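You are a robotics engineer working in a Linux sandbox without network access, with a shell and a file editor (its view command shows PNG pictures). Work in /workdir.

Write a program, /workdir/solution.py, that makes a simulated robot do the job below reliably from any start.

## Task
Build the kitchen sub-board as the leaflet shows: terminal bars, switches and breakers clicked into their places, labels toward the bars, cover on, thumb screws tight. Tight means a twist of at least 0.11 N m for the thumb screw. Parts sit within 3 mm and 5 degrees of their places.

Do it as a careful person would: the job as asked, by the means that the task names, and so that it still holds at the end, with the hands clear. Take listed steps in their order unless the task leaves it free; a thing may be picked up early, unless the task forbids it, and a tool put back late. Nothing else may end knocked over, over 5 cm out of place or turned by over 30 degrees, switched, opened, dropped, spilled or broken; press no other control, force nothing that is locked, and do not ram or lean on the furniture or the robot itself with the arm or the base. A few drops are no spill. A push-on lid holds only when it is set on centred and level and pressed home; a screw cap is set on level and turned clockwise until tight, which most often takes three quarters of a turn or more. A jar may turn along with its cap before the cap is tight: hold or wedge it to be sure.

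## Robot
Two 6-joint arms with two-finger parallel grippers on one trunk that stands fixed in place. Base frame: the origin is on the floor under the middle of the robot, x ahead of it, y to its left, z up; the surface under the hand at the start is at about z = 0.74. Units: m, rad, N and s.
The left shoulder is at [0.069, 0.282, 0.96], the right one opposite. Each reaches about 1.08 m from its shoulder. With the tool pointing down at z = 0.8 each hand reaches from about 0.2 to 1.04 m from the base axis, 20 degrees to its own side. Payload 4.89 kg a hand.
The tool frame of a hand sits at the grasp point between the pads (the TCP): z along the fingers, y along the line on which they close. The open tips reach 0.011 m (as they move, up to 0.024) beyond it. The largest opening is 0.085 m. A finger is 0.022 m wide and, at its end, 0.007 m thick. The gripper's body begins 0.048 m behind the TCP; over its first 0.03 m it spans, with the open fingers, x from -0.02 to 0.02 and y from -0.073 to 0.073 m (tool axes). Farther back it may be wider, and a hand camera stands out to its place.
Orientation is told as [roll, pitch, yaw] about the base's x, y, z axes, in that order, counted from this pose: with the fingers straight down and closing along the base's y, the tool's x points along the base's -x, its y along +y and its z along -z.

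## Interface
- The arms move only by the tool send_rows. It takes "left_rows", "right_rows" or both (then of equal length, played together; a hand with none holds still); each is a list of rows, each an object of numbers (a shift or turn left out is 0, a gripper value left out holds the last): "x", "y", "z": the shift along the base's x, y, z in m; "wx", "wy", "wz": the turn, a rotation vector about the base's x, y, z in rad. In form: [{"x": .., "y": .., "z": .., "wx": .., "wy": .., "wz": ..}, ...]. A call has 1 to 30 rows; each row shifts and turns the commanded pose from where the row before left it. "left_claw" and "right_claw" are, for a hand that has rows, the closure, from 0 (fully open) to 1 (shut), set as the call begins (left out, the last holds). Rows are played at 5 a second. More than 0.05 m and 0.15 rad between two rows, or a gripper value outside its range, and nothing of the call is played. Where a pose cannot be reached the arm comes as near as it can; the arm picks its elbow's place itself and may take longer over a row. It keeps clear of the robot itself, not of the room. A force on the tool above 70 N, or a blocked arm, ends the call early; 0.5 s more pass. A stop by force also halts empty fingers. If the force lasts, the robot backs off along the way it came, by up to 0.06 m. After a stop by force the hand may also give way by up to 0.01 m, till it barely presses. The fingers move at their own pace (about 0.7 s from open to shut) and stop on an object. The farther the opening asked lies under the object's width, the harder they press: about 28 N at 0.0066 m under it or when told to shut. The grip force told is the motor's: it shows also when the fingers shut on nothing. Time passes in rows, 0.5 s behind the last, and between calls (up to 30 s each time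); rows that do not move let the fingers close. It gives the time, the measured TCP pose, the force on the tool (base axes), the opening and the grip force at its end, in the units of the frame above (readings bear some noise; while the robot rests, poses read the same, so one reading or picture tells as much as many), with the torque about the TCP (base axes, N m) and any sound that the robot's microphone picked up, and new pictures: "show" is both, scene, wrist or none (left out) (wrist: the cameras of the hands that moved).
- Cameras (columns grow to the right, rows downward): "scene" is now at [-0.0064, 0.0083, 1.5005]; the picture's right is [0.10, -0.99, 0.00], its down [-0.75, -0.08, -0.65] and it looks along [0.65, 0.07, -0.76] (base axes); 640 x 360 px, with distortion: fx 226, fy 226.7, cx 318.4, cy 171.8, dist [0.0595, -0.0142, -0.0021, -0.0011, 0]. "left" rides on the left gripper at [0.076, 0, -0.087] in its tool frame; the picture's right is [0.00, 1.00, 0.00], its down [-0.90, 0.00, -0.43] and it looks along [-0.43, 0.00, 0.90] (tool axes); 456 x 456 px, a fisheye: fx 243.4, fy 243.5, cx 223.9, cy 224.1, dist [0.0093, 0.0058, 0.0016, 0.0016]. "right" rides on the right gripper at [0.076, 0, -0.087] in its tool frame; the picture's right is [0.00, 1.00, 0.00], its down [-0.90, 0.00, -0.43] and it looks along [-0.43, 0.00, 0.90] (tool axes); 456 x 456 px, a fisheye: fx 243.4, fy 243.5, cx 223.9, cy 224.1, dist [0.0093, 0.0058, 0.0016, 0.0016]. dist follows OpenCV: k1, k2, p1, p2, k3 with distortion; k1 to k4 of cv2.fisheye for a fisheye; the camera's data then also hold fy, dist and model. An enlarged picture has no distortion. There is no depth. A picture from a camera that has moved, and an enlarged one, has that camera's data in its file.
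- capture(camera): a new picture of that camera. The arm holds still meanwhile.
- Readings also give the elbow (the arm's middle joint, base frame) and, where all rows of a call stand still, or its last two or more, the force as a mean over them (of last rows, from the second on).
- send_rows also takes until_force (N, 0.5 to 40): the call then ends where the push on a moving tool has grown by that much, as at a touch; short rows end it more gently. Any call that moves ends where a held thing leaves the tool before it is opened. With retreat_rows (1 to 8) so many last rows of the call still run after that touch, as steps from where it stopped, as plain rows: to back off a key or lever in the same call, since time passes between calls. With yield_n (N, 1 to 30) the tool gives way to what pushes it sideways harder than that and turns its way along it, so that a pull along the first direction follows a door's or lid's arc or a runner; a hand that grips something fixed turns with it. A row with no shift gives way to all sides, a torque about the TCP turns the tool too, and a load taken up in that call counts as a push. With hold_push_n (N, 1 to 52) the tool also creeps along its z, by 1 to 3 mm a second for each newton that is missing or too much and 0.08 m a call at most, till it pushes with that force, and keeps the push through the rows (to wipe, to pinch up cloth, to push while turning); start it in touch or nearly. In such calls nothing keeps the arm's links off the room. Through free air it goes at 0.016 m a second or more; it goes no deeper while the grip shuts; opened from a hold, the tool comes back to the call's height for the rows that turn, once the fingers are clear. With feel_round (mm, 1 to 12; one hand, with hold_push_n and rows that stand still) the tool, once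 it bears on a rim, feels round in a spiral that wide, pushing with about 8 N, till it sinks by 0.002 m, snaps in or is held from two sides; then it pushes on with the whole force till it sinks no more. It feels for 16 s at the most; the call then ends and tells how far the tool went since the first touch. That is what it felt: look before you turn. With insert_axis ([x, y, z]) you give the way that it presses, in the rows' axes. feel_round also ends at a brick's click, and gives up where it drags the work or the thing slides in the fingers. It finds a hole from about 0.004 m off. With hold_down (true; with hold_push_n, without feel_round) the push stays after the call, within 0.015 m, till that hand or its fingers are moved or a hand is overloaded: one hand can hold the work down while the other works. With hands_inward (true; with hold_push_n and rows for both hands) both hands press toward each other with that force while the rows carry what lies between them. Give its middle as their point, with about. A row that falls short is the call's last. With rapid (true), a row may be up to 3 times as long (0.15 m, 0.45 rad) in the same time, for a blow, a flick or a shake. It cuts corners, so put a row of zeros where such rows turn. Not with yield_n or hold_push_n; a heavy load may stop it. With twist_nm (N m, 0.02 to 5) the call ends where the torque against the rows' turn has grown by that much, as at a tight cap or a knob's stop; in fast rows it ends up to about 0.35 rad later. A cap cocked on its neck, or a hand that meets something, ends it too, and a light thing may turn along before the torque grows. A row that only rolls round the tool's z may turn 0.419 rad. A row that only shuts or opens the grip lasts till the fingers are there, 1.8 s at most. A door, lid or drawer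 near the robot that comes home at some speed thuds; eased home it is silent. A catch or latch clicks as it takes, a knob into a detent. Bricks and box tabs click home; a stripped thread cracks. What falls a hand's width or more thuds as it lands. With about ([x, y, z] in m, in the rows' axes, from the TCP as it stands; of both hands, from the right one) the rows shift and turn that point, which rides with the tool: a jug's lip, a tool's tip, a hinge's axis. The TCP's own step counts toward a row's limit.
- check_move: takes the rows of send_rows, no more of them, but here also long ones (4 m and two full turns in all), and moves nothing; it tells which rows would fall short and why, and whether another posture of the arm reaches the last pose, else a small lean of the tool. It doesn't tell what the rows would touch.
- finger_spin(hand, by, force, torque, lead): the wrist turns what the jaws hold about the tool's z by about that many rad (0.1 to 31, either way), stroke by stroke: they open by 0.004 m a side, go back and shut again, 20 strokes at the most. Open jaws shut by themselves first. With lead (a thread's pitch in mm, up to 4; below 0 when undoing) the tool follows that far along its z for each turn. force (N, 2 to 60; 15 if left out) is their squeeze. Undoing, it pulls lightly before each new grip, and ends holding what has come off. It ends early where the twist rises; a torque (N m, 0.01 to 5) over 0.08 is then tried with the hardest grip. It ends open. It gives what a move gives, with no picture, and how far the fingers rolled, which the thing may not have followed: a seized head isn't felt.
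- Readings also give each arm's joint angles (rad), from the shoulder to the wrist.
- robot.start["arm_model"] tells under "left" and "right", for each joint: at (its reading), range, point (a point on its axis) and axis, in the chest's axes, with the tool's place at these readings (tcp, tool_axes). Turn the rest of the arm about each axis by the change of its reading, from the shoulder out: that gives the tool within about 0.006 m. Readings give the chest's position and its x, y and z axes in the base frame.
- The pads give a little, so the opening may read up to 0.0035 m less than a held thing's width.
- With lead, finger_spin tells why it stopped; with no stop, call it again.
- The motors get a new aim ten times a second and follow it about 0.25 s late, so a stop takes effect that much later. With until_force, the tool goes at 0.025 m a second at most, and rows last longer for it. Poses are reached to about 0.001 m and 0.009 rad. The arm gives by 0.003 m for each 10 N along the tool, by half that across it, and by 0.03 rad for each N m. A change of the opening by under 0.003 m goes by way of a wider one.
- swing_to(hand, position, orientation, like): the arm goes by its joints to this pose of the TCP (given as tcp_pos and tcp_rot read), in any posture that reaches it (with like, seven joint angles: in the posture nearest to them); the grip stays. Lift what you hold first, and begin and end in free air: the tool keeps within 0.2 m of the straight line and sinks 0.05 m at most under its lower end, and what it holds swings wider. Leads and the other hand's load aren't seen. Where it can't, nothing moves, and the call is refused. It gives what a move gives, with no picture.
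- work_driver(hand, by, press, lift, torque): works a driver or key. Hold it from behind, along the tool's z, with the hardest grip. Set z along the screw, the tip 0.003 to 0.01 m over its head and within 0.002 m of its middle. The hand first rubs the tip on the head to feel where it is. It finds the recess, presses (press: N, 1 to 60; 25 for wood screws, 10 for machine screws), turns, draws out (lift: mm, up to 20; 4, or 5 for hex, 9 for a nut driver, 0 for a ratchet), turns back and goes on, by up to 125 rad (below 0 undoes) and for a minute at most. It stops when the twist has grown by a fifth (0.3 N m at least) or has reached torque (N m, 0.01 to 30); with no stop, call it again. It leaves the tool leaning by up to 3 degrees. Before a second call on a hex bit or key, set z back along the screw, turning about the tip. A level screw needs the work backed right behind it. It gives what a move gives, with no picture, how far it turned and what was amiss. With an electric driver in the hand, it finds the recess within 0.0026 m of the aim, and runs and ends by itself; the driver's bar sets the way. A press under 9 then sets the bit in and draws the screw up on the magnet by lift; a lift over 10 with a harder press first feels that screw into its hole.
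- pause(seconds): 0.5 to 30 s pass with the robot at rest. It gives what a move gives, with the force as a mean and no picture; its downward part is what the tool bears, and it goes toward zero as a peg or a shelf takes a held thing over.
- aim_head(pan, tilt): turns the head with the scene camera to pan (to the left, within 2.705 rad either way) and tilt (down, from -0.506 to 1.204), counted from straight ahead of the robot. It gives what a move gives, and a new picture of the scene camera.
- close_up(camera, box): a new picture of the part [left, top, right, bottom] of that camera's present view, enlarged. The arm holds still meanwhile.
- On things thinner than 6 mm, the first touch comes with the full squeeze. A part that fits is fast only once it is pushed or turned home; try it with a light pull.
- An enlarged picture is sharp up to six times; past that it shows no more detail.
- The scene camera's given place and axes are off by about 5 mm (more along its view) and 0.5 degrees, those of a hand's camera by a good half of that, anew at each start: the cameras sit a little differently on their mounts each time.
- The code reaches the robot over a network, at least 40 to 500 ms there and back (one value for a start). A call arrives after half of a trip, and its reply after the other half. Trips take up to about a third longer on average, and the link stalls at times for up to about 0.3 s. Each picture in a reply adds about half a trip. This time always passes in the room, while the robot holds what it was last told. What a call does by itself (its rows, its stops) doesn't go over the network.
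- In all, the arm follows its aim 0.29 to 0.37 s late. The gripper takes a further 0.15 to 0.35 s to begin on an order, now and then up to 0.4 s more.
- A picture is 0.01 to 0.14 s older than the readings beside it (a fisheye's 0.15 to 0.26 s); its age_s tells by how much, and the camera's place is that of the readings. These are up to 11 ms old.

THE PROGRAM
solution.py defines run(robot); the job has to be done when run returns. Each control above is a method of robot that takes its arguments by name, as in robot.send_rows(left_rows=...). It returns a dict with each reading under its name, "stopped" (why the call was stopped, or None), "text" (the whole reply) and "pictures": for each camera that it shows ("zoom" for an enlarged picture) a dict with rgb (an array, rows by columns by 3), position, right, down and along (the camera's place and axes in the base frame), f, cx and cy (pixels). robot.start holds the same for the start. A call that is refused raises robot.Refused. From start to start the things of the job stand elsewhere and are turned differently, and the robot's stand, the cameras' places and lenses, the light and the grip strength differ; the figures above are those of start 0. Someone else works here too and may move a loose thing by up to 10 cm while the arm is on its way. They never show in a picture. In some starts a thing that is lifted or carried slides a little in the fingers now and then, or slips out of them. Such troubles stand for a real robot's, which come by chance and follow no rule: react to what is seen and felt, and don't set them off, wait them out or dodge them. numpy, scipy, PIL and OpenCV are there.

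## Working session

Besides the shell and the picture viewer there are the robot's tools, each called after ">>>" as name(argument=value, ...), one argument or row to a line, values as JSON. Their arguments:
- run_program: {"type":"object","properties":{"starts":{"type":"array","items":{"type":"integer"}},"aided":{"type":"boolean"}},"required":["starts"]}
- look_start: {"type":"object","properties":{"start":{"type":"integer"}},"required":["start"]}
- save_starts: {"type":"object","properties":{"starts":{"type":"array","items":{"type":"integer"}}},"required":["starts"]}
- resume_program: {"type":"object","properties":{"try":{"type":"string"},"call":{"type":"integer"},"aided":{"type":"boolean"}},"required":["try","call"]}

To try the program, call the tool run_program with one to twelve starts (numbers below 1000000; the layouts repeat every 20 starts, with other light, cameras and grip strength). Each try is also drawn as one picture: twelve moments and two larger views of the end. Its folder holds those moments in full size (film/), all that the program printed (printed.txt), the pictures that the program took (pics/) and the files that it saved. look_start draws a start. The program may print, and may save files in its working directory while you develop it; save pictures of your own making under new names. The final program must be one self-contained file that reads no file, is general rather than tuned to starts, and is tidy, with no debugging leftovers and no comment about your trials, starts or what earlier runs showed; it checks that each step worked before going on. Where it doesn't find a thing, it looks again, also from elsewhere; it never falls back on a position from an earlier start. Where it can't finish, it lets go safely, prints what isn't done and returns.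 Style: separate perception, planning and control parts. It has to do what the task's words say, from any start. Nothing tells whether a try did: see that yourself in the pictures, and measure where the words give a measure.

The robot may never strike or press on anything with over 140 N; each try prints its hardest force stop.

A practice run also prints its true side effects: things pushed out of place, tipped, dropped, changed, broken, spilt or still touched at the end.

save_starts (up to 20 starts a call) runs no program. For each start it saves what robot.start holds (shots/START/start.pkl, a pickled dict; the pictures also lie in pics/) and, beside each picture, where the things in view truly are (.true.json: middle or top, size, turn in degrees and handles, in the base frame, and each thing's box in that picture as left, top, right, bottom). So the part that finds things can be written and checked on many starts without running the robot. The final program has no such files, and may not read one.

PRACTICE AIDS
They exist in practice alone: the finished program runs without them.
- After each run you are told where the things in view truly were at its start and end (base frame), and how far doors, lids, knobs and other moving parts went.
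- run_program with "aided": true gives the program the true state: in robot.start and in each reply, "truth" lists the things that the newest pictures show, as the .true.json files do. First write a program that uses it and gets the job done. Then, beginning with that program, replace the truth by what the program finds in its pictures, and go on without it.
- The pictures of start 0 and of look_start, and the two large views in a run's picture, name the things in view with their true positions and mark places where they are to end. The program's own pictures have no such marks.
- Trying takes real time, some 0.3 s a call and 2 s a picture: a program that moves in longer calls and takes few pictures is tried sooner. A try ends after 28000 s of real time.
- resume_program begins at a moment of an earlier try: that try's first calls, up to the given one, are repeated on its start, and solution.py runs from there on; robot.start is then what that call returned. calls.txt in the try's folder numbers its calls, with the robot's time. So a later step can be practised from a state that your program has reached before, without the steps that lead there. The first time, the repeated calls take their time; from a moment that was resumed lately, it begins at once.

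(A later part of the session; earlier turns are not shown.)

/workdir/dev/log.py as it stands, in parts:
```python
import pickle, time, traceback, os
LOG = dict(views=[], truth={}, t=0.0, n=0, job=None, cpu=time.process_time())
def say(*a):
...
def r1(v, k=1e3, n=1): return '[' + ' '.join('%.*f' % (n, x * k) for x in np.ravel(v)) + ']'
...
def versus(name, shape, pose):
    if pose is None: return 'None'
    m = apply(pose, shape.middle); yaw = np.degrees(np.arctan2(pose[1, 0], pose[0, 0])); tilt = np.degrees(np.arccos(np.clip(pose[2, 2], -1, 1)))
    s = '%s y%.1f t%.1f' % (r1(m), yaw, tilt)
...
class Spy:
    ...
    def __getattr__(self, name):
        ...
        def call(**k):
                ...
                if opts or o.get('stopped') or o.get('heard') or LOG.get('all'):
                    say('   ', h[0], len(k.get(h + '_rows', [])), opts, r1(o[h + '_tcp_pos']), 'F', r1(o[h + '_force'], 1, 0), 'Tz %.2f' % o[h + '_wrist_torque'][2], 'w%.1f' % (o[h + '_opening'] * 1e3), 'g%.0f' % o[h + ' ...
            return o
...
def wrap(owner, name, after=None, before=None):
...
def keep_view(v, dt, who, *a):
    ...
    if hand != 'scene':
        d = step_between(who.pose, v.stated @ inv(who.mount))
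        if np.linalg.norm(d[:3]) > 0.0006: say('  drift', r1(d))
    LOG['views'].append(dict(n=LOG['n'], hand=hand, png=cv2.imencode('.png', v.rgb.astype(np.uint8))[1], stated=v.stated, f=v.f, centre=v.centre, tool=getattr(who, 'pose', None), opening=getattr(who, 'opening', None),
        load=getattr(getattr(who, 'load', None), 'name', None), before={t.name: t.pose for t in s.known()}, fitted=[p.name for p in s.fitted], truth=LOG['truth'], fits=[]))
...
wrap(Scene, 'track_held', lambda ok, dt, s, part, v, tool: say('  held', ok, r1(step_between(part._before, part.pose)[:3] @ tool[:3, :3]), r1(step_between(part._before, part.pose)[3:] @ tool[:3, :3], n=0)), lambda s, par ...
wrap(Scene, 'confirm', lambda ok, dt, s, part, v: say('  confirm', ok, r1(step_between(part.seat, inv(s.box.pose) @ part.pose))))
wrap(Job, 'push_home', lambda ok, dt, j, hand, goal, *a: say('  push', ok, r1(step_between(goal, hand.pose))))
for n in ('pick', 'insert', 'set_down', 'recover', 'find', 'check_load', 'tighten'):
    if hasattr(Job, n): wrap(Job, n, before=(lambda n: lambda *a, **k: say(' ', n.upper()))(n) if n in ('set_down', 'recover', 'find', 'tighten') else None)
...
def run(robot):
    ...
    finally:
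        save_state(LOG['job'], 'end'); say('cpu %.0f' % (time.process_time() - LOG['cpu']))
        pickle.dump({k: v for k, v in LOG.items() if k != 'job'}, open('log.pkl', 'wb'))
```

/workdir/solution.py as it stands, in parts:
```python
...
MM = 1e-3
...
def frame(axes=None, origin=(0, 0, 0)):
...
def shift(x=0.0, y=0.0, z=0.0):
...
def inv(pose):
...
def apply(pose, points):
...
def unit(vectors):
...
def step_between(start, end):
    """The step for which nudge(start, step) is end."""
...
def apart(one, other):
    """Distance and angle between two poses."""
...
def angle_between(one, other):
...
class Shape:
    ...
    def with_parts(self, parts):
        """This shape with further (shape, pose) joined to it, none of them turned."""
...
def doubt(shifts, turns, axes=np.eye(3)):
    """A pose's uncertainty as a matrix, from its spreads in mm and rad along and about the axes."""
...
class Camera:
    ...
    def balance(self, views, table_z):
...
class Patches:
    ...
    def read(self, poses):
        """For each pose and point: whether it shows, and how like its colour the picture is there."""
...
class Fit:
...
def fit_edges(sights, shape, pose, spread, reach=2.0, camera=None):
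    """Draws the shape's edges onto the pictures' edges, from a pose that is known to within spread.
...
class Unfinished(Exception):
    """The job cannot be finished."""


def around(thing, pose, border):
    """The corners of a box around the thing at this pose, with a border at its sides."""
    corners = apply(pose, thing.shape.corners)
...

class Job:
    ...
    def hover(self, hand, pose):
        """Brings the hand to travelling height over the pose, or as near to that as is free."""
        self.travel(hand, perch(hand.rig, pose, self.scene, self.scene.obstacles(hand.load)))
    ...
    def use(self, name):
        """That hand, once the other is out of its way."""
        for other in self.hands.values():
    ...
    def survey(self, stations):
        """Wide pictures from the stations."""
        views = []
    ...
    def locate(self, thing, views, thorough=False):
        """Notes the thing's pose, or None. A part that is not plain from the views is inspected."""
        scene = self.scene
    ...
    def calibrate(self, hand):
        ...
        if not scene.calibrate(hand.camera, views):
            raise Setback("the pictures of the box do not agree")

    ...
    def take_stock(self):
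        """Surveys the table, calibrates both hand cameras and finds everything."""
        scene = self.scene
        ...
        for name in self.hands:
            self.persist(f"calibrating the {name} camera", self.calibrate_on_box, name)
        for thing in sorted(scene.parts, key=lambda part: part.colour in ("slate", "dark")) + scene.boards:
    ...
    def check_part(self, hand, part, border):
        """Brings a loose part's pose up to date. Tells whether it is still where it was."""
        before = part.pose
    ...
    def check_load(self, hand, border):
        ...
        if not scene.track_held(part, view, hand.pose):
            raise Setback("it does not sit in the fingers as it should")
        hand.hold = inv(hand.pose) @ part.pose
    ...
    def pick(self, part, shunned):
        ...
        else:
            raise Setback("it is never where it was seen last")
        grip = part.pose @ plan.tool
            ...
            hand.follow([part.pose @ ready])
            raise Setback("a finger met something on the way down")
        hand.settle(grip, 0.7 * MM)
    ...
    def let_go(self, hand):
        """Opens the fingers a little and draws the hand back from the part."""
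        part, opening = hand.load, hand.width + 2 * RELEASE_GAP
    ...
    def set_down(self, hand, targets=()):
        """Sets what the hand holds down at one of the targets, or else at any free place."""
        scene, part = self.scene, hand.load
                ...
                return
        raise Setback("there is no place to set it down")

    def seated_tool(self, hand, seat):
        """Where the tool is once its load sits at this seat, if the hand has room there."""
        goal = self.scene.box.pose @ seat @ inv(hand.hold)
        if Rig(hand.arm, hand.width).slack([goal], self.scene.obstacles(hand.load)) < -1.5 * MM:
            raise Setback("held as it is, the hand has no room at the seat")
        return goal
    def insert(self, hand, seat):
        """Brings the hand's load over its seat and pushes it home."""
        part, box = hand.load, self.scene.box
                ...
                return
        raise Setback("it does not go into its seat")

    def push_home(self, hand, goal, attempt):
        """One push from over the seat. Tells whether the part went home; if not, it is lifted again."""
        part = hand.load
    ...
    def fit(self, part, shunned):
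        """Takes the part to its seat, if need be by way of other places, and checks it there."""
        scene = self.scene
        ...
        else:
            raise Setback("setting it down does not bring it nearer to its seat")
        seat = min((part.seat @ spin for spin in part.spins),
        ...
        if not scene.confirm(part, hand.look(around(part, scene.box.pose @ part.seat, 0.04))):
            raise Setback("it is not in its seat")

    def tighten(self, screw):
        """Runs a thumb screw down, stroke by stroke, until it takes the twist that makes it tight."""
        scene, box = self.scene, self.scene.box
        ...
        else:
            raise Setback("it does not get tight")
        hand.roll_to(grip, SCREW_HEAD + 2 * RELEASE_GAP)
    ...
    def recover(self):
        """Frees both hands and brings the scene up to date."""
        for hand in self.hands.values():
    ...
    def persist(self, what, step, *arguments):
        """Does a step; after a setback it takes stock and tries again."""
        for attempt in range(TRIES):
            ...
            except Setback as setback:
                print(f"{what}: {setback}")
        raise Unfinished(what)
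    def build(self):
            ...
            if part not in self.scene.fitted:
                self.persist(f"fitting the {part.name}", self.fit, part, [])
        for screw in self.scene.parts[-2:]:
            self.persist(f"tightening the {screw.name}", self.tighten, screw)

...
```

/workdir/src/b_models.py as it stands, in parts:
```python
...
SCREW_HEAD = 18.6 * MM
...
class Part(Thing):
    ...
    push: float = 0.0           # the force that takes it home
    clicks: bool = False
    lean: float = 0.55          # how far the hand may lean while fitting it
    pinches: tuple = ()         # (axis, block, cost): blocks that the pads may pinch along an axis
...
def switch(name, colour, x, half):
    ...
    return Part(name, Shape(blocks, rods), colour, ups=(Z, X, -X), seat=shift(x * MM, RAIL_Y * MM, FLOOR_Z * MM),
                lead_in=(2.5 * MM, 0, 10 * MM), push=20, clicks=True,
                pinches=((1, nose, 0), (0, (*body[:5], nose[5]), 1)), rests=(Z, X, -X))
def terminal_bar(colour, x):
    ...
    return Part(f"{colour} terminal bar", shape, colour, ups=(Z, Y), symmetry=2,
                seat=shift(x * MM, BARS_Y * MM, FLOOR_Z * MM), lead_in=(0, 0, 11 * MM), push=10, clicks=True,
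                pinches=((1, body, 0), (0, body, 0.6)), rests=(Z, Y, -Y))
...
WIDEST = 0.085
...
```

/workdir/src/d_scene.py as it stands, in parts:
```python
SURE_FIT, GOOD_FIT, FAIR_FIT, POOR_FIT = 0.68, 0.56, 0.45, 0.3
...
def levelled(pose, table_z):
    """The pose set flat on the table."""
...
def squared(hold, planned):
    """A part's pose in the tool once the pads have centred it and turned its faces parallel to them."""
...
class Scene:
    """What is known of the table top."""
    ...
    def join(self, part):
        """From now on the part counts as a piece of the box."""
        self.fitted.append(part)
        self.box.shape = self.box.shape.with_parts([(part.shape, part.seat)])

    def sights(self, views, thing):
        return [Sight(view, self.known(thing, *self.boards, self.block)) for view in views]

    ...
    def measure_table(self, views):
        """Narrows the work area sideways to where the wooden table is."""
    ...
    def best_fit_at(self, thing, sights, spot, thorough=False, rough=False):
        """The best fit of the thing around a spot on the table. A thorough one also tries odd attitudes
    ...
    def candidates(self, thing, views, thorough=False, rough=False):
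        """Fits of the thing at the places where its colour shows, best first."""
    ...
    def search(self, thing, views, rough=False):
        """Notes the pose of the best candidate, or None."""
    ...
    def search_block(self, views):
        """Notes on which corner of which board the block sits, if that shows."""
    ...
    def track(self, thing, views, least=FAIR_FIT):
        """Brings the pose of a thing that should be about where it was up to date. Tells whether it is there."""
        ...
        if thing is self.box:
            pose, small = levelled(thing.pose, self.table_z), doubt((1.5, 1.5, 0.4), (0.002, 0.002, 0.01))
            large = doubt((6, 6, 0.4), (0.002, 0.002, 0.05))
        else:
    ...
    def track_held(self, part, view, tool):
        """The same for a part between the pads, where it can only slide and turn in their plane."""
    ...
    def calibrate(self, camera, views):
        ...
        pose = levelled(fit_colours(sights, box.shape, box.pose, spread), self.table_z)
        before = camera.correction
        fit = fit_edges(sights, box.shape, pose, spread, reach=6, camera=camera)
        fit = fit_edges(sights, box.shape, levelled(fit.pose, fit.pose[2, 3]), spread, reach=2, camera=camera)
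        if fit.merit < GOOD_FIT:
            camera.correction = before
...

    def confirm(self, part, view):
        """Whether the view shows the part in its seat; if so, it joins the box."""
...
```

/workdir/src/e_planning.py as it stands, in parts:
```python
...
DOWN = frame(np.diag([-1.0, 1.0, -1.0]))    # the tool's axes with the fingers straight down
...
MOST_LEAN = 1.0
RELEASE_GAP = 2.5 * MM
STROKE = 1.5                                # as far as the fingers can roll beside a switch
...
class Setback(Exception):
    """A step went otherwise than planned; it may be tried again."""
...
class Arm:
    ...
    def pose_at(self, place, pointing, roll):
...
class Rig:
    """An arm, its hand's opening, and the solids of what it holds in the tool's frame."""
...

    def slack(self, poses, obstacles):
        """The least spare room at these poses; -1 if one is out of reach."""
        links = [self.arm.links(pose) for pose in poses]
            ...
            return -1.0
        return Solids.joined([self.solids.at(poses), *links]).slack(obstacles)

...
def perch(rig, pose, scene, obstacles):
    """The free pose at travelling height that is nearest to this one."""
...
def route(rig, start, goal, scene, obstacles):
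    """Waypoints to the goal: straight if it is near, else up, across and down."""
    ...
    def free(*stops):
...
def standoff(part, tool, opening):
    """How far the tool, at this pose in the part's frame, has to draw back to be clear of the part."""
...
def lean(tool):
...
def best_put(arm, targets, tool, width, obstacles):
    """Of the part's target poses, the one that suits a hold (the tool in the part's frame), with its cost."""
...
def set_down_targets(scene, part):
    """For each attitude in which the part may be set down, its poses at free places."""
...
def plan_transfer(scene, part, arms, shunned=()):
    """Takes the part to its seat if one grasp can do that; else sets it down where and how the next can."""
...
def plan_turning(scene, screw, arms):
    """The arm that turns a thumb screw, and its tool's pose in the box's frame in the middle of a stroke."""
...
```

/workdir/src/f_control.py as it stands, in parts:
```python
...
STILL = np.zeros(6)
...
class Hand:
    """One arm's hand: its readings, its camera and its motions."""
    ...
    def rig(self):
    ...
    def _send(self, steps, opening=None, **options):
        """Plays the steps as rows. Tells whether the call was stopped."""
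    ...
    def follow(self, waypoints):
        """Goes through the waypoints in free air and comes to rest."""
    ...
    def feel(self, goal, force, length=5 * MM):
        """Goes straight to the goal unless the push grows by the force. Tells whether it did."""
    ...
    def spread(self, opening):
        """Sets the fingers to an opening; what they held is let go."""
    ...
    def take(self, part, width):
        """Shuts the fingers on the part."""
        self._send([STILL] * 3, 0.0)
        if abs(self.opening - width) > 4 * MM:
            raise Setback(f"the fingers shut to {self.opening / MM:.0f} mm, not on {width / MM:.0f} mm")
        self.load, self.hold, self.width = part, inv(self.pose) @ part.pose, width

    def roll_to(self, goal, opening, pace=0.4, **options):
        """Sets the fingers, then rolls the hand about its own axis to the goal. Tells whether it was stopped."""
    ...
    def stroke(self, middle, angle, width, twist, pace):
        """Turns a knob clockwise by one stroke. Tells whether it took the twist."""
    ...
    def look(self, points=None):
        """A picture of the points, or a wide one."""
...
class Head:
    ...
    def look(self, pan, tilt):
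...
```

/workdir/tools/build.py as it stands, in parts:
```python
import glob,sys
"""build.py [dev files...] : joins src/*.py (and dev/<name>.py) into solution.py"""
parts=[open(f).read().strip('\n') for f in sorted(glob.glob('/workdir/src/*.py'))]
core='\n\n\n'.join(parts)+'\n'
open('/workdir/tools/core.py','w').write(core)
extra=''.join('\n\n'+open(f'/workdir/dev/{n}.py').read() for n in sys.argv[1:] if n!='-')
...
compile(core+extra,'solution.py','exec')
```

```bash
cd /workdir && python - <<'EOF'
import re
p='src/f_control.py'; s=open(p).read()
s=s.replace('''        self._send([STILL] * 3, 0.0)
        if abs(self.opening - width) > 4 * MM:
            raise Setback(f"the fingers shut to {self.opening / MM:.0f} mm, not on {width / MM:.0f} mm")
''','''        before = self.opening
        self._send([STILL] * 3, 0.0)
        if abs(self.opening - width) > 4 * MM:
            self.spread(before)
            raise Setback("the fingers did not shut on it as planned")
''')
open(p,'w').write(s)

p='src/d_scene.py'; s=open(p).read()
s=s.replace('''            pose, small = levelled(thing.pose, self.table_z), doubt((1.5, 1.5, 0.4), (0.002, 0.002, 0.01))
            large = doubt((6, 6, 0.4), (0.002, 0.002, 0.05))''','''            pose, small = levelled(thing.pose, self.table_z), doubt((1.5, 1.5, 0.8), (0.002, 0.002, 0.01))
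            large = doubt((6, 6, 0.8), (0.002, 0.002, 0.05))''')
s=s.replace('''        before = camera.correction
        fit = fit_edges(sights, box.shape, pose, spread, reach=6, camera=camera)
        fit = fit_edges(sights, box.shape, levelled(fit.pose, fit.pose[2, 3]), spread, reach=2, camera=camera)
''','''        before, fit = camera.correction, Fit(pose)
        for reach in (7, 4, 2.5, 1.5):
            fit = fit_edges(sights, box.shape, levelled(fit.pose, fit.pose[2, 3]), spread, reach, camera)
''')
i=s.index('    def confirm(self')
s=s[:i]+'''    def seat_of(self, part, pose):
        """Of the part's seats, which differ by turns after which it looks the same, the nearest to the pose."""
        return min((part.seat @ spin for spin in part.spins), key=lambda seat: apart(self.box.pose @ seat, pose)[1])

    def is_seated(self, part, above=3 * MM):
        """Whether the part, as last seen, is in its seat or no more than so far above it."""
        seat = self.box.pose @ self.seat_of(part, part.pose)
        x, y, z = part.middle - apply(seat, part.shape.middle)
        angle = angle_between(seat[:3, 2], part.pose[:3, 2]) if part.symmetry > 2 else apart(seat, part.pose)[1]
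        return np.hypot(x, y) < 3 * MM and -4 * MM < z < above and angle * part.shape.radius < 4 * MM
'''
s=s.replace('''        self.box.shape = self.box.shape.with_parts([(part.shape, part.seat)])
''','''        self.box.shape = self.box.shape.with_parts([(part.shape, part.seat)])
        if part.shape.radius > 0.8 * self.box.shape.radius:
            self.box.colour = part.colour
''')
open(p,'w').write(s)

p='src/b_models.py'; s=open(p).read()
s=s.replace('''    clicks: bool = False
''','''    pull: float = 0.0           # the pull that it must bear once it has clicked in
''').replace('push=20, clicks=True','push=22, pull=5').replace('push=10, clicks=True','push=12, pull=3')
open(p,'w').write(s)
EOF
cat > src/g_job.py <<'EOF'
# ======================================================================================
# The job
# ======================================================================================

STATIONS = {"left": ((0.58, 0.22), (0.81, 0.22), (0.81, 0.56), (0.58, 0.56)),
            "right": ((0.58, -0.12), (0.81, -0.12), (0.81, -0.46), (0.58, -0.46))}
MORE_STATIONS = {"left": ((0.42, 0.3), (0.7, 0.05), (0.7, 0.4), (0.7, 0.72), (0.42, 0.6)),
                 "right": ((0.42, -0.1), (0.7, -0.29), (0.7, -0.62), (0.42, -0.45))}
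STATION_HEIGHT = 0.35
SIDE_STEPS = ((-0.1, 0), (0.01, 0.12), (0.01, -0.12))
# For calibration: how the hand leans forward and outward, its roll, and where the box is in the camera's frame.
SQUINTS = ((0, 0, 0, (0, -0.04, 0.22)), (0, 0, 1.7, (0.12, -0.08, 0.26)), (0, 0.4, 0.8, (0, -0.05, 0.36)),
           (0.4, 0, 0, (0, -0.13, 0.25)), (0, 0, -1.7, (-0.12, -0.08, 0.26)), (0, -0.4, -0.8, (0, -0.03, 0.24)),
           (0, 0, 2.6, (0, -0.04, 0.3)), (-0.3, 0, 0, (0, -0.04, 0.3)))
TRIES = 8
TIGHT, MOST_STROKES = 0.16, 60


class Unfinished(Exception):
    """The job cannot be finished."""


def around(thing, pose, border):
    """The corners of a box around the thing at this pose, with a border at its sides."""
    corners = apply(pose, thing.shape.corners)
    low, high = corners.min(0) - (border, border, 0), corners.max(0) + (border, border, 0)
    return np.array(list(itertools.product(*zip(low, high))))


class Job:
    def __init__(self, robot):
        self.scene = Scene()
        self.head = Head(robot)
        self.hands = {name: Hand(robot, name) for name in STATIONS}
        self.tight = []

    # ---- getting about

    def travel(self, hand, goal):
        hand.follow(route(hand.rig, hand.aim, goal, self.scene, self.scene.obstacles(hand.load)))

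    def hover(self, hand, pose):
        """Brings the hand to travelling height over the pose, or as near to that as is free."""
        self.travel(hand, perch(hand.rig, pose, self.scene, self.scene.obstacles(hand.load)))

    def station(self, x, y, height=STATION_HEIGHT):
        return shift(x, y, self.scene.table_z + height) @ DOWN

    def park(self, hand):
        goal = self.station(0.42, 0.64 * hand.arm.side)
        if apart(hand.pose, goal)[0] > 0.02:
            self.travel(hand, goal)

    def use(self, name):
        """That hand, once the other is out of its way."""
        for other in self.hands.values():
            if other.name != name:
                self.park(other)
        return self.hands[name]

    def hand_for(self, place):
        """The hand that is to look at a place: the one on that side or, near the middle, the one that is nearer."""
        return self.use(min(self.hands.values(), key=lambda hand: 0.2 * np.linalg.norm(hand.pose[:3, 3] - place)
                            - hand.arm.side * (place[1] - 0.04)).name)

    # ---- looking

    def survey(self, stations):
        """Wide pictures from the stations."""
        views = []
        for name, places in stations.items():
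            for x, y in places:
                hand = self.use(name)
                self.hover(hand, self.station(x, y))
                hand.spread(WIDEST)
                views.append(hand.look())
        return views

    def inspect(self, points, sides=3):
        """Enlarged pictures of the points, from so many sides."""
        middle, views = points.mean(0), []
        hand = self.hand_for(middle)
        for dx, dy in SIDE_STEPS[:sides]:
            self.hover(hand, self.station(max(middle[0] + dx, 0.36), middle[1] + dy, 0.26))
            hand.spread(WIDEST)
            views.append(hand.look(points))
        return views

    def locate(self, thing, views, thorough=False):
        """Notes the thing's pose, or None. A part that is not plain from the views is inspected."""
        scene = self.scene
        if not isinstance(thing, Part):
            scene.search(thing, views)
            return
        for fit in scene.candidates(thing, views, thorough):
            thing.pose = fit.pose
            if fit.weight > SURE_FIT:
                return
            close = self.inspect(around(thing, thing.pose, 0.03), 3 if thorough else 1)
            fit = scene.best_fit_at(thing, scene.sights(close, thing), thing.middle[:2], thorough)
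            if fit.weight > GOOD_FIT:
                thing.pose = fit.pose
                scene.track(thing, close + views, GOOD_FIT)
                return
        thing.pose = None

    def find(self, thing):
        """Looks for a thing that is not where it was: around its last place, then all over the table."""
        last, thing.pose = thing.pose, None
        views = []
        if last is not None:
            views = self.inspect(around(thing, shift(z=self.scene.table_z - last[2, 3]) @ last, 0.11))
        for stations, thorough in (({}, False), ({}, True), (STATIONS, False), (MORE_STATIONS, False), ({}, True)):
            views += self.survey(stations)
            if views:
                self.locate(thing, views, thorough)
            if thing.pose is not None:
                return
        raise Setback(f"the {thing.name} is not to be found")

    def calibrate(self, name):
        """Finds how a hand's camera sits, from pictures of the box taken at several angles and distances."""
        scene, box, views = self.scene, self.scene.box, []
        if box.pose is None:
            self.find(box)
        hand = self.use(name)
        for forward, outward, roll, seen_at in SQUINTS:
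            side = hand.arm.side
            pose = hand.arm.pose_at(box.middle, unit(np.array([forward, outward * side, -1])), roll)
            pose = shift(*(box.middle - apply(pose @ hand.mount, seen_at))) @ pose
            if len(views) < 6 and hand.rig.slack([pose], scene.obstacles(), 0.03) > 0.015:
                self.travel(hand, pose)
                views.append(hand.look(apply(box.pose, box.shape.corners)))
        if not scene.calibrate(hand.camera, views):
            raise Setback("the pictures of the box do not agree")

    def take_stock(self):
        """Surveys the table, calibrates both hand cameras and finds everything."""
        scene = self.scene
        views = self.survey(STATIONS)
        for hand in self.hands.values():
            self.park(hand)
        head_views = [self.head.look(pan, 0.62) for pan in (0.2, -0.3)]
        for camera in (self.head.camera, *(hand.camera for hand in self.hands.values())):
            camera.balance([view for view in views + head_views if view.camera is camera], scene.table_z)
        scene.measure_table(views)
        scene.search(scene.box, views, rough=True)
        for stand in scene.stands:
            scene.search(stand, views + head_views, rough=True)
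        for name in self.hands:
            self.persist(f"calibrating the {name} camera", self.calibrate, name)
        for thing in sorted(scene.parts, key=lambda part: part.colour in ("slate", "dark")) + scene.boards:
            self.locate(thing, views)
        scene.search_block(views)

    def check_part(self, hand, part, border):
        """Brings a loose part's pose up to date. Tells whether it is still where it was."""
        before = part.pose
        if not self.scene.track(part, [hand.look(around(part, before, border))]):
            self.find(part)
        distance, angle = apart(before, part.pose)
        return distance < 4 * MM and angle * part.shape.radius < 4 * MM

    def check_hold(self, hand):
        """Measures how the part sits in the fingers. Tells whether it could be made out."""
        part = hand.load
        found = self.scene.track_held(part, hand.look(around(part, part.pose, 6 * MM)), hand.pose)
        hand.hold = inv(hand.pose) @ part.pose
        return found

    def check_box(self, hand, part, border):
        """Measures where the box is, by the surroundings of the part's seat. Tells whether it is still where it was."""
        scene, before = self.scene, self.scene.box.pose
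        if not scene.track(scene.box, [hand.look(around(part, before @ part.seat, border))]):
            raise Setback("the box is not where it was")
        return apart(before, scene.box.pose)[0] < 4 * MM

    # ---- handling

    def grasp(self, part, shunned):
        """Takes hold of the part where it is. Returns the hand and the plan. Grasps that fail are shunned."""
        if part.pose is None:
            self.find(part)
        for _ in range(4):
            plan = plan_transfer(self.scene, part, [hand.arm for hand in self.hands.values()], shunned)
            hand = self.use(plan.arm.name)
            ready = plan.tool @ shift(z=-standoff(part, plan.tool, plan.opening))
            self.hover(hand, part.pose @ ready)
            hand.spread(plan.opening)
            if self.check_part(hand, part, 0.035):
                self.travel(hand, part.pose @ ready)
                if self.check_part(hand, part, 0.012):
                    break
        else:
            raise Setback("it is never where it was seen last")
        grip = part.pose @ plan.tool
        shunned.append(grip)
        hand.feel(part.pose @ ready @ shift(z=6 * MM), 4)
        if hand.feel(grip, 4) and apart(hand.pose, grip)[0] > 3 * MM:
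            hand.follow([part.pose @ ready])
            raise Setback("a finger met something on the way down")
        hand.take(part, plan.width)
        hand.hold = squared(hand.hold, inv(plan.tool))
        shunned.pop()
        return hand, plan

    def lift(self, hand):
        if hand.feel(shift(z=0.025) @ hand.aim, 8):
            self.let_go(hand)
            raise Setback("it is stuck where it lies")

    def let_go(self, hand):
        """Opens the fingers a little and draws the hand back from the part."""
        part, opening = hand.load, hand.width + 2 * RELEASE_GAP
        back = standoff(part, inv(hand.hold), opening)
        hand.spread(opening)
        hand.follow([hand.aim @ shift(z=-back)])

    def set_down(self, hand, targets=()):
        """Sets what the hand holds down at one of the targets, or else at any free place."""
        scene, part = self.scene, hand.load
        self.hover(hand, hand.aim)
        self.check_hold(hand)
        tool, obstacles = inv(hand.hold), scene.obstacles(part)
        for group in itertools.chain([targets], set_down_targets(scene, part)):
            choice = best_put(hand.arm, [t for t in group if lean(t @ tool) < MOST_LEAN + 0.2], tool, hand.width, obstacles)
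            if choice:
                goal = choice[1] @ tool
                self.travel(hand, shift(z=0.015) @ goal)
                hand.feel(shift(z=-5 * MM) @ goal, 3, 3 * MM)
                self.let_go(hand)
                return
        raise Setback("there is no place to set it down")

    def seated_tool(self, hand, seat):
        """Where the tool is once its load sits at this seat, if the hand has room there."""
        goal = self.scene.box.pose @ seat @ inv(hand.hold)
        if Rig(hand.arm, hand.width).slack([goal], self.scene.obstacles(hand.load)) < -3 * MM:
            raise Setback("held as it is, the hand has no room at the seat")
        return goal

    def check_load(self, hand, border):
        """Measures the hold and the box. Tells whether both are about as they were."""
        before = hand.hold
        if not self.check_hold(hand):
            raise Setback("it does not sit in the fingers as it should")
        return self.check_box(hand, hand.load, border) and apart(before, hand.hold)[0] < 4 * MM

    def insert(self, hand, seat):
        """Brings the hand's load over its seat and pushes it home."""
        part, box = hand.load, self.scene.box
        for _ in range(3):
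            self.hover(hand, self.seated_tool(hand, seat))
            if self.check_load(hand, 0.07):
                break
        start = shift(*box.pose[:3, :3] @ part.lead_in) @ self.seated_tool(hand, seat)
        self.travel(hand, shift(z=max(0.0, hand.aim[2, 3] - start[2, 3])) @ start)
        for attempt in range(7):
            met = hand.feel(start, 4)
            if met:
                hand.follow([shift(z=6 * MM) @ hand.aim])
            steady = self.check_load(hand, 0.04)
            goal = self.seated_tool(hand, seat)
            if steady and not met and self.push_home(hand, goal, attempt):
                return
            start = shift(*box.pose[:3, :3] @ part.lead_in) @ goal
            start[2, 3] = start[2, 3] if met else goal[2, 3] + part.lead_in[2]
        raise Setback("it does not go into its seat")

    def push_home(self, hand, goal, attempt):
        """One push from over the seat. Tells whether the part went home; if not, it is lifted again."""
        part = hand.load
        over = shift(z=min(part.lead_in[2], hand.aim[2, 3] - goal[2, 3])) @ goal
        hand.feel(over, 4, 2 * MM)
        force = part.push * (1 + 0.1 * attempt)
        hand.feel(shift(z=-4 * MM - force * 0.3 * MM) @ goal, force, 3 * MM)
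        if hand.pose[2, 3] - goal[2, 3] < 3 * MM:
            if not part.pull or hand.feel(shift(z=5 * MM) @ hand.aim, part.pull, 1 * MM):
                return True
        hand.feel(shift(z=goal[2, 3] + part.lead_in[2] - hand.aim[2, 3]) @ hand.aim, 8)
        return False

    def fit(self, part, shunned):
        """Takes the part to its seat, if need be by way of other places, and checks it there."""
        scene = self.scene
        if part.pull or part.pose is None or not scene.is_seated(part):
            hand, plan = self.grasp(part, shunned)
            for _ in range(3):
                if not plan.to_seat:
                    self.lift(hand)
                    self.set_down(hand, [plan.target])
                    hand, plan = self.grasp(part, shunned)
            if not plan.to_seat:
                self.let_go(hand)
                raise Setback("setting it down does not bring it nearer to its seat")
            if scene.is_seated(part, above=9 * MM):
                seat = scene.seat_of(part, part.pose)
                home = self.push_home(hand, self.seated_tool(hand, seat), 0)
            else:
                seat, home = scene.seat_of(part, plan.target), False
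            if not home:
                self.lift(hand)
                self.insert(hand, seat)
            self.let_go(hand)
            hand.spread(max(hand.opening, 0.06))
            view = hand.look(around(part, scene.box.pose @ part.seat, 0.04))
            if not (scene.track(scene.box, [view]) and scene.track(part, [view]) and scene.is_seated(part)):
                raise Setback("it is not in its seat")
        scene.join(part)

    def tighten(self, screw):
        """Runs a thumb screw down, stroke by stroke, until it takes the twist that makes it tight."""
        scene, box = self.scene, self.scene.box
        arm, tool = plan_turning(scene, screw, [hand.arm for hand in self.hands.values()])
        hand = self.use(arm.name)
        for height in (0.09, 0.025):
            self.travel(hand, shift(z=height) @ box.pose @ tool)
            hand.spread(SCREW_HEAD + 2 * RELEASE_GAP)
            self.check_box(hand, screw, 0.07)
        grip = box.pose @ tool
        hand.feel(shift(z=0.02) @ grip, 4)
        if hand.feel(grip, 4) and apart(hand.pose, grip)[0] > 3 * MM:
            raise Setback("a finger met something on the way down")
        try:
            for _ in range(MOST_STROKES):
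                if hand.stroke(grip, STROKE, SCREW_HEAD, TIGHT, 0.2) and hand.stroke(grip, 0.6, SCREW_HEAD, TIGHT, 0.05):
                    self.tight.append(screw)
                    return
            raise Setback("it does not get tight")
        finally:
            hand.roll_to(grip, SCREW_HEAD + 2 * RELEASE_GAP)
            hand.follow([shift(z=0.03) @ hand.aim])

    # ---- the whole

    def free_hands(self):
        for hand in self.hands.values():
            if hand.load:
                self.set_down(hand)
            self.hover(hand, hand.aim)

    def recover(self):
        """Frees both hands and brings the scene up to date."""
        scene = self.scene
        self.free_hands()
        views = self.survey(STATIONS)
        things = [thing for thing in (scene.box, *scene.loose) if thing.pose is not None]
        lost = [(thing, thing.pose) for thing in things if not scene.track(thing, views)]
        for thing, _ in lost:
            thing.pose = None
        for thing, last in lost:
            thing.pose = last
            self.find(thing)

    def persist(self, what, step, *arguments):
        """Does a step; after a setback it takes stock and tries again."""
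        for attempt in range(TRIES):
            try:
                if attempt:
                    self.recover()
                return step(*arguments)
            except Setback as setback:
                print(f"{what}: {setback}")
        raise Unfinished(what)

    def build(self):
        self.take_stock()
        for part in self.scene.loose:
            self.persist(f"fitting the {part.name}", self.fit, part, [])
        for screw in self.scene.parts[-2:]:
            self.persist(f"tightening the {screw.name}", self.tighten, screw)

    def withdraw(self):
        """Sets down what is still held and takes the hands away."""
        try:
            self.free_hands()
            for hand in self.hands.values():
                self.park(hand)
        except Setback as setback:
            print(f"taking the hands away: {setback}")

    def undone(self):
        return ([f"fitting the {part.name}" for part in self.scene.loose]
                + [f"tightening the {screw.name}" for screw in self.scene.parts[-2:] if screw not in self.tight])


def run(robot):
    job = Job(robot)
    try:
        job.build()
    except (Unfinished, Setback) as reason:
        print(f"Given up: {reason}")
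    job.withdraw()
    print("Not done: " + "; ".join(job.undone()) if job.undone() else "The sub-board is built.")
EOF
python - <<'EOF'
p='/workdir/src/e_planning.py'; s=open(p).read()
s=s.replace('''    def slack(self, poses, obstacles):
        """The least spare room at these poses; -1 if one is out of reach."""''','''    def slack(self, poses, obstacles, enough=0.01):
        """The least spare room at these poses, up to enough; -1 if one is out of reach."""''')
s=s.replace("*links]).slack(obstacles)","*links]).slack(obstacles, enough)")
open(p,'w').write(s)
p='/workdir/dev/log.py'; s=open(p).read()
s=s.replace('''wrap(Scene, 'confirm', lambda ok, dt, s, part, v: say('  confirm', ok, r1(step_between(part.seat, inv(s.box.pose) @ part.pose))))''','''wrap(Scene, 'join', lambda ok, dt, s, part: part.pose is not None and say('  JOIN', part.name, r1(step_between(s.seat_of(part, part.pose), inv(s.box.pose) @ part.pose))))''')
s=s.replace("for n in ('pick', 'insert', 'set_down', 'recover', 'find', 'check_load', 'tighten'):","for n in ('grasp', 'insert', 'set_down', 'recover', 'find', 'check_load', 'tighten', 'fit', 'calibrate'):")
s=s.replace('''        d = step_between(who.pose, v.stated @ inv(who.mount))
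        if np.linalg.norm(d[:3]) > 0.0006: say('  drift', r1(d))
''','''        pass
''')
s=s.replace('''    m = apply(pose, shape.middle); yaw''','''    m = apply(pose, shape.middle if name != 'back box' else (0, 0, 0.0355)); yaw''')
s=s.replace("str(o.get('stopped') or '')[:70]","str(o.get('stopped') or '').replace(' (%s hand)' % h, '').replace('stopped in row ', '').replace('the force on the tool', 'F')[:int(LOG.get('w', 40))]")
open(p,'w').write(s)
EOF
cat > tools/resume.py <<'EOF'
"""resume.py RUN what [dev...] : builds a solution that resumes a logged run at the step whose tag holds `what`"""
import sys,pickle,glob,subprocess,numpy as np
tag,what=sys.argv[1:3]
d=sorted(glob.glob('/workdir/runs/%s*'%tag))[-1]; L=pickle.load(open(d+'/log.pkl','rb'))
n,(t,st)=next((n,v) for n,v in L['states'].items() if what in v[0])
def plain(x):
    if isinstance(x,np.ndarray): return x.tolist()
    if isinstance(x,dict): return {k:plain(v) for k,v in x.items()}
    if isinstance(x,(list,tuple)): return [plain(v) for v in x]
    return float(x) if isinstance(x,np.floating) else x
open('/workdir/dev/res.py','w').write('RESUME = %r\n'%pickle.dumps(plain(st)).hex())
subprocess.run(['python','/workdir/tools/build.py','res','log',*sys.argv[3:]]); print(d,'call',n,t)
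EOF
python tools/build.py log && python -m pyflakes solution.py | head; grep -n "RESUME" -A8 dev/log.py | head -12
```

```text
88:    if 'RESUME' in G:
89:        st = pickle.loads(bytes.fromhex(RESUME)); s = self.scene; s.table_z = st['table_z']
90-        for t in [s.box, *s.parts, *s.stands, *s.boards, s.block]: t.pose = None if st['poses'][t.name] is None else np.array(st['poses'][t.name])
91-        for p in s.parts:
92-            if p.name in st['fitted']: s.join(p)
93-        for n, h in self.hands.items(): h.camera.correction, h.camera.table = map(np.array, st['cams'][n])
94-        self.take_stock = lambda: None
95-Job.__init__ = _job_init
96-_run = run
97-def run(robot):
python3.13: No module named pyflakes
```

```bash
cd /workdir && python - <<'EOF'
p='tools/resume.py'; s=open(p).read()
s=s.replace("""'RESUME = %r\\n'%pickle.dumps(plain(st)).hex()""","""'RESUME_N = %d\\nRESUME = %r\\n'%(n,pickle.dumps(plain(st)).hex())""")
open(p,'w').write(s)
p='dev/log.py'; s=open(p).read()
s=s.replace("t=0.0, n=0,","t=0.0, n=globals().get('RESUME_N', 0),")
s=s.replace("say('cpu %.0f' % (time.process_time() - LOG['cpu']))","say('cpu %.0f wall %.0f' % (time.process_time() - LOG['cpu'], time.time() - LOG['wall']))").replace("job=None, cpu=","job=None, wall=time.time(), cpu=")
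open(p,'w').write(s)
EOF
python tools/build.py log && cat > /workdir/tools/names.py <<'EOF'
import ast,builtins,sys
src=open('/workdir/tools/core.py').read(); t=ast.parse(src)
defined=set(dir(builtins))
for n in ast.walk(t):
    if isinstance(n,(ast.FunctionDef,ast.ClassDef)): defined.add(n.name)
    elif isinstance(n,ast.Name) and isinstance(n.ctx,ast.Store): defined.add(n.id)
    elif isinstance(n,ast.arg): defined.add(n.arg)
    elif isinstance(n,ast.alias): defined.add((n.asname or n.name).split('.')[0])
    elif isinstance(n,ast.ExceptHandler) and n.name: defined.add(n.name)
used={n.id for n in ast.walk(t) if isinstance(n,ast.Name) and isinstance(n.ctx,ast.Load)}
attrs={n.attr for n in ast.walk(t) if isinstance(n,ast.Attribute)}
print('undefined',used-defined)
tops=[n.name for n in ast.walk(t) if isinstance(n,(ast.FunctionDef,ast.ClassDef))]+[x.id for n in t.body if isinstance(n,ast.Assign) for x in ast.walk(n) if isinstance(x,ast.Name) and isinstance(x.ctx,ast.Store)]
print('unused',[n for n in tops if n not in used and n not in attrs and not n.startswith('__')])
print('long',[i+1 for i,l in enumerate(src.split('\n')) if len(l)>120])
EOF
python tools/names.py
```

```text
undefined set()
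unused ['run']
long [593, 1257, 1675, 1775]
```

>>> run_program(
  starts=[205,216],
  aided=true,
)

```text
start 205: the program ran to its end; ended at 1233 s after 501 calls; force stops 0; side effects: sb cover is still touched; picture: runs/014_start205/film.png
truly, at the start (base frame, m): sub-board back box middle [0.497, -0.001, 0.775], turned 107.0 degrees; sub-board cover middle [0.588, 0.403, 0.776], turned -109.0 degrees; red main switch middle [0.752, -0.46, 0.784], turned 9.0 degrees; grey trip switch middle [0.633, -0.423, 0.787], turned -107.0 degrees; purple hob breaker middle [0.594, -0.307, 0.787], turned -92.0 degrees; orange oven breaker middle [0.736, -0.249, 0.787], turned -92.0 degrees; teal socket breaker middle [0.592, -0.369, 0.787], turned -92.0 degrees; yellow light breaker middle [0.734, -0.311, 0.787], turned -92.0 degrees; blue terminal bar middle [0.752, -0.057, 0.752], turned 172.0 degrees; green terminal bar middle [0.827, 0.416, 0.758], turned -55.0 degrees; thumb screw middle [0.613, 0.181, 0.754], turned 143.0 degrees; thumb screw middle [0.859, 0.335, 0.754], turned 56.0 degrees; sub-board parts board middle [0.664, -0.309, 0.744], turned -92.0 degrees; sub-board parts board middle [0.642, 0.385, 0.753], turned -109.0 degrees
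truly, at the end (base frame, m): sub-board back box middle [0.497, -0.002, 0.775], turned 107.0 degrees; sub-board cover middle [0.5, -0.003, 0.903], turned 107.0 degrees; red main switch middle [0.527, -0.05, 0.802], turned 107.0 degrees; grey trip switch middle [0.516, -0.016, 0.802], turned 107.0 degrees; purple hob breaker middle [0.509, 0.01, 0.804], turned 107.0 degrees; orange oven breaker middle [0.503, 0.027, 0.802], turned 107.0 degrees; teal socket breaker middle [0.497, 0.043, 0.805], turned 107.0 degrees; yellow light breaker middle [0.492, 0.061, 0.806], turned 107.0 degrees; blue terminal bar middle [0.457, -0.059, 0.777], turned -73.0 degrees; green terminal bar middle [0.432, 0.021, 0.777], turned -72.0 degrees; thumb screw middle [0.613, 0.181, 0.754], turned 143.0 degrees; thumb screw middle [0.859, 0.335, 0.754], turned 56.0 degrees; sub-board parts board middle [0.664, -0.309, 0.744], turned -92.0 degrees; blue hinge carton middle [0.58, -0.83, 0.749], turned 86.0 degrees
truly, parts that move: brown spares box tuck flap turns from 90 (shut) to 0 (open) degrees: -0 at the start, -0 to -0 on the way, -0 at the end; brown spares box left lid wing turns from 90 (shut) to 0 (open) degrees: 0 at the start, 0 to 0 on the way, 0 at the end; brown spares box lid turns from 90 (shut) to 0 (open) degrees: -0 at the start, -0 to -0 on the way, -0 at the end; brown spares box left back ear turns from 90 (shut) to 0 (open) degrees: 0 at the start, 0 to 0 on the way, 0 at the end
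fitting the hob breaker: it does not sit in the fingers as it should
fitting the oven breaker: it does not go into its seat
fitting the light breaker: it does not sit in the fingers as it should
fitting the cover: it does not go into its seat
fitting the cover: there is no place to set it down
fitting the cover: there is no place to set it down
fitting the cover: there is no place to set it down
fitting the cover: there is no place to set it down
fitting the cover: there is no place to set it down
fitting the cover: there is no place to set it down
fitting the cover: there is no place to set it down
Given up: fitting the cover
taking the hands away: there is no place to set it down
Not done: fitting the cover; fitting the first thumb screw; fitting the second thumb screw; tightening the first thumb screw; tightening the second thumb screw

start 216: the program ran to its end; ended at 677 s after 259 calls; force stops 0; side effects: none; picture: runs/014_start216/film.png
truly, at the start (base frame, m): sub-board back box middle [0.577, 0.061, 0.775], turned -88.0 degrees; sub-board cover middle [0.452, 0.427, 0.775], turned -67.0 degrees; red main switch middle [0.547, -0.374, 0.784], turned 38.0 degrees; grey trip switch middle [0.442, -0.311, 0.784], turned 123.0 degrees; purple hob breaker middle [0.547, -0.229, 0.787], turned -92.0 degrees; orange oven breaker middle [0.689, -0.172, 0.787], turned -92.0 degrees; teal socket breaker middle [0.545, -0.291, 0.787], turned -92.0 degrees; yellow light breaker middle [0.687, -0.234, 0.787], turned -92.0 degrees; blue terminal bar middle [0.73, 0.47, 0.761], turned 92.0 degrees; green terminal bar middle [0.61, 0.521, 0.761], turned -139.0 degrees; thumb screw middle [0.705, 0.156, 0.754], turned -24.0 degrees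; thumb screw middle [0.523, 0.251, 0.754], turned -160.0 degrees; sub-board parts board middle [0.617, -0.232, 0.744], turned -92.0 degrees; sub-board parts board middle [0.605, 0.402, 0.753], turned -82.0 degrees
truly, at the end (base frame, m): sub-board back box middle [0.577, 0.061, 0.775], turned -88.0 degrees; sub-board cover middle [0.452, 0.427, 0.775], turned -67.0 degrees; red main switch middle [0.547, -0.374, 0.784], turned 38.0 degrees; grey trip switch middle [0.442, -0.311, 0.784], turned 123.0 degrees; purple hob breaker middle [0.547, -0.229, 0.787], turned -92.0 degrees; orange oven breaker middle [0.689, -0.172, 0.787], turned -92.0 degrees; teal socket breaker middle [0.545, -0.291, 0.787], turned -92.0 degrees; yellow light breaker middle [0.687, -0.234, 0.787], turned -92.0 degrees; blue terminal bar middle [0.73, 0.47, 0.761], turned 92.0 degrees; green terminal bar middle [0.61, 0.521, 0.761], turned -139.0 degrees; thumb screw middle [0.705, 0.156, 0.754], turned -24.0 degrees; thumb screw middle [0.523, 0.251, 0.754], turned -160.0 degrees; blue hinge carton middle [0.53, -0.78, 0.749], turned 86.0 degrees; brown spares box left inner wall middle [0.651, -0.805, 0.741], turned to 0.0 degrees (shut 90.0, open 0.0)
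truly, parts that move: brown spares box tuck flap turns from 90 (shut) to 0 (open) degrees: -0 at the start, -0 to -0 on the way, -0 at the end; brown spares box lid turns from 90 (shut) to 0 (open) degrees: -0 at the start, -0 to -0 on the way, -0 at the end; brown spares box left lid wing turns from 90 (shut) to 0 (open) degrees: 0 at the start, 0 to 0 on the way, 0 at the end; brown spares box left inner wall turns from 90 (shut) to 0 (open) degrees: 0 at the start, 0 to 0 on the way, 0 at the end; brown spares box left back ear turns from 90 (shut) to 0 (open) degrees: 0 at the start, 0 to 0 on the way, 0 at the end
calibrating the right camera: the pictures of the box do not agree
calibrating the right camera: the pictures of the box do not agree
calibrating the right camera: the pictures of the box do not agree
calibrating the right camera: the pictures of the box do not agree
calibrating the right camera: the pictures of the box do not agree
calibrating the right camera: the pictures of the box do not agree
calibrating the right camera: the pictures of the box do not agree
calibrating the right camera: the pictures of the box do not agree
Given up: calibrating the right camera
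Not done: fitting the blue terminal bar; fitting the green terminal bar; fitting the main switch; fitting the trip switch; fitting the hob breaker; fitting the oven breaker; fitting the socket breaker; fitting the light breaker; fitting the cover; fitting the first thumb screw; fitting the second thumb screw; tightening the first thumb screw; tightening the second thumb screw
```

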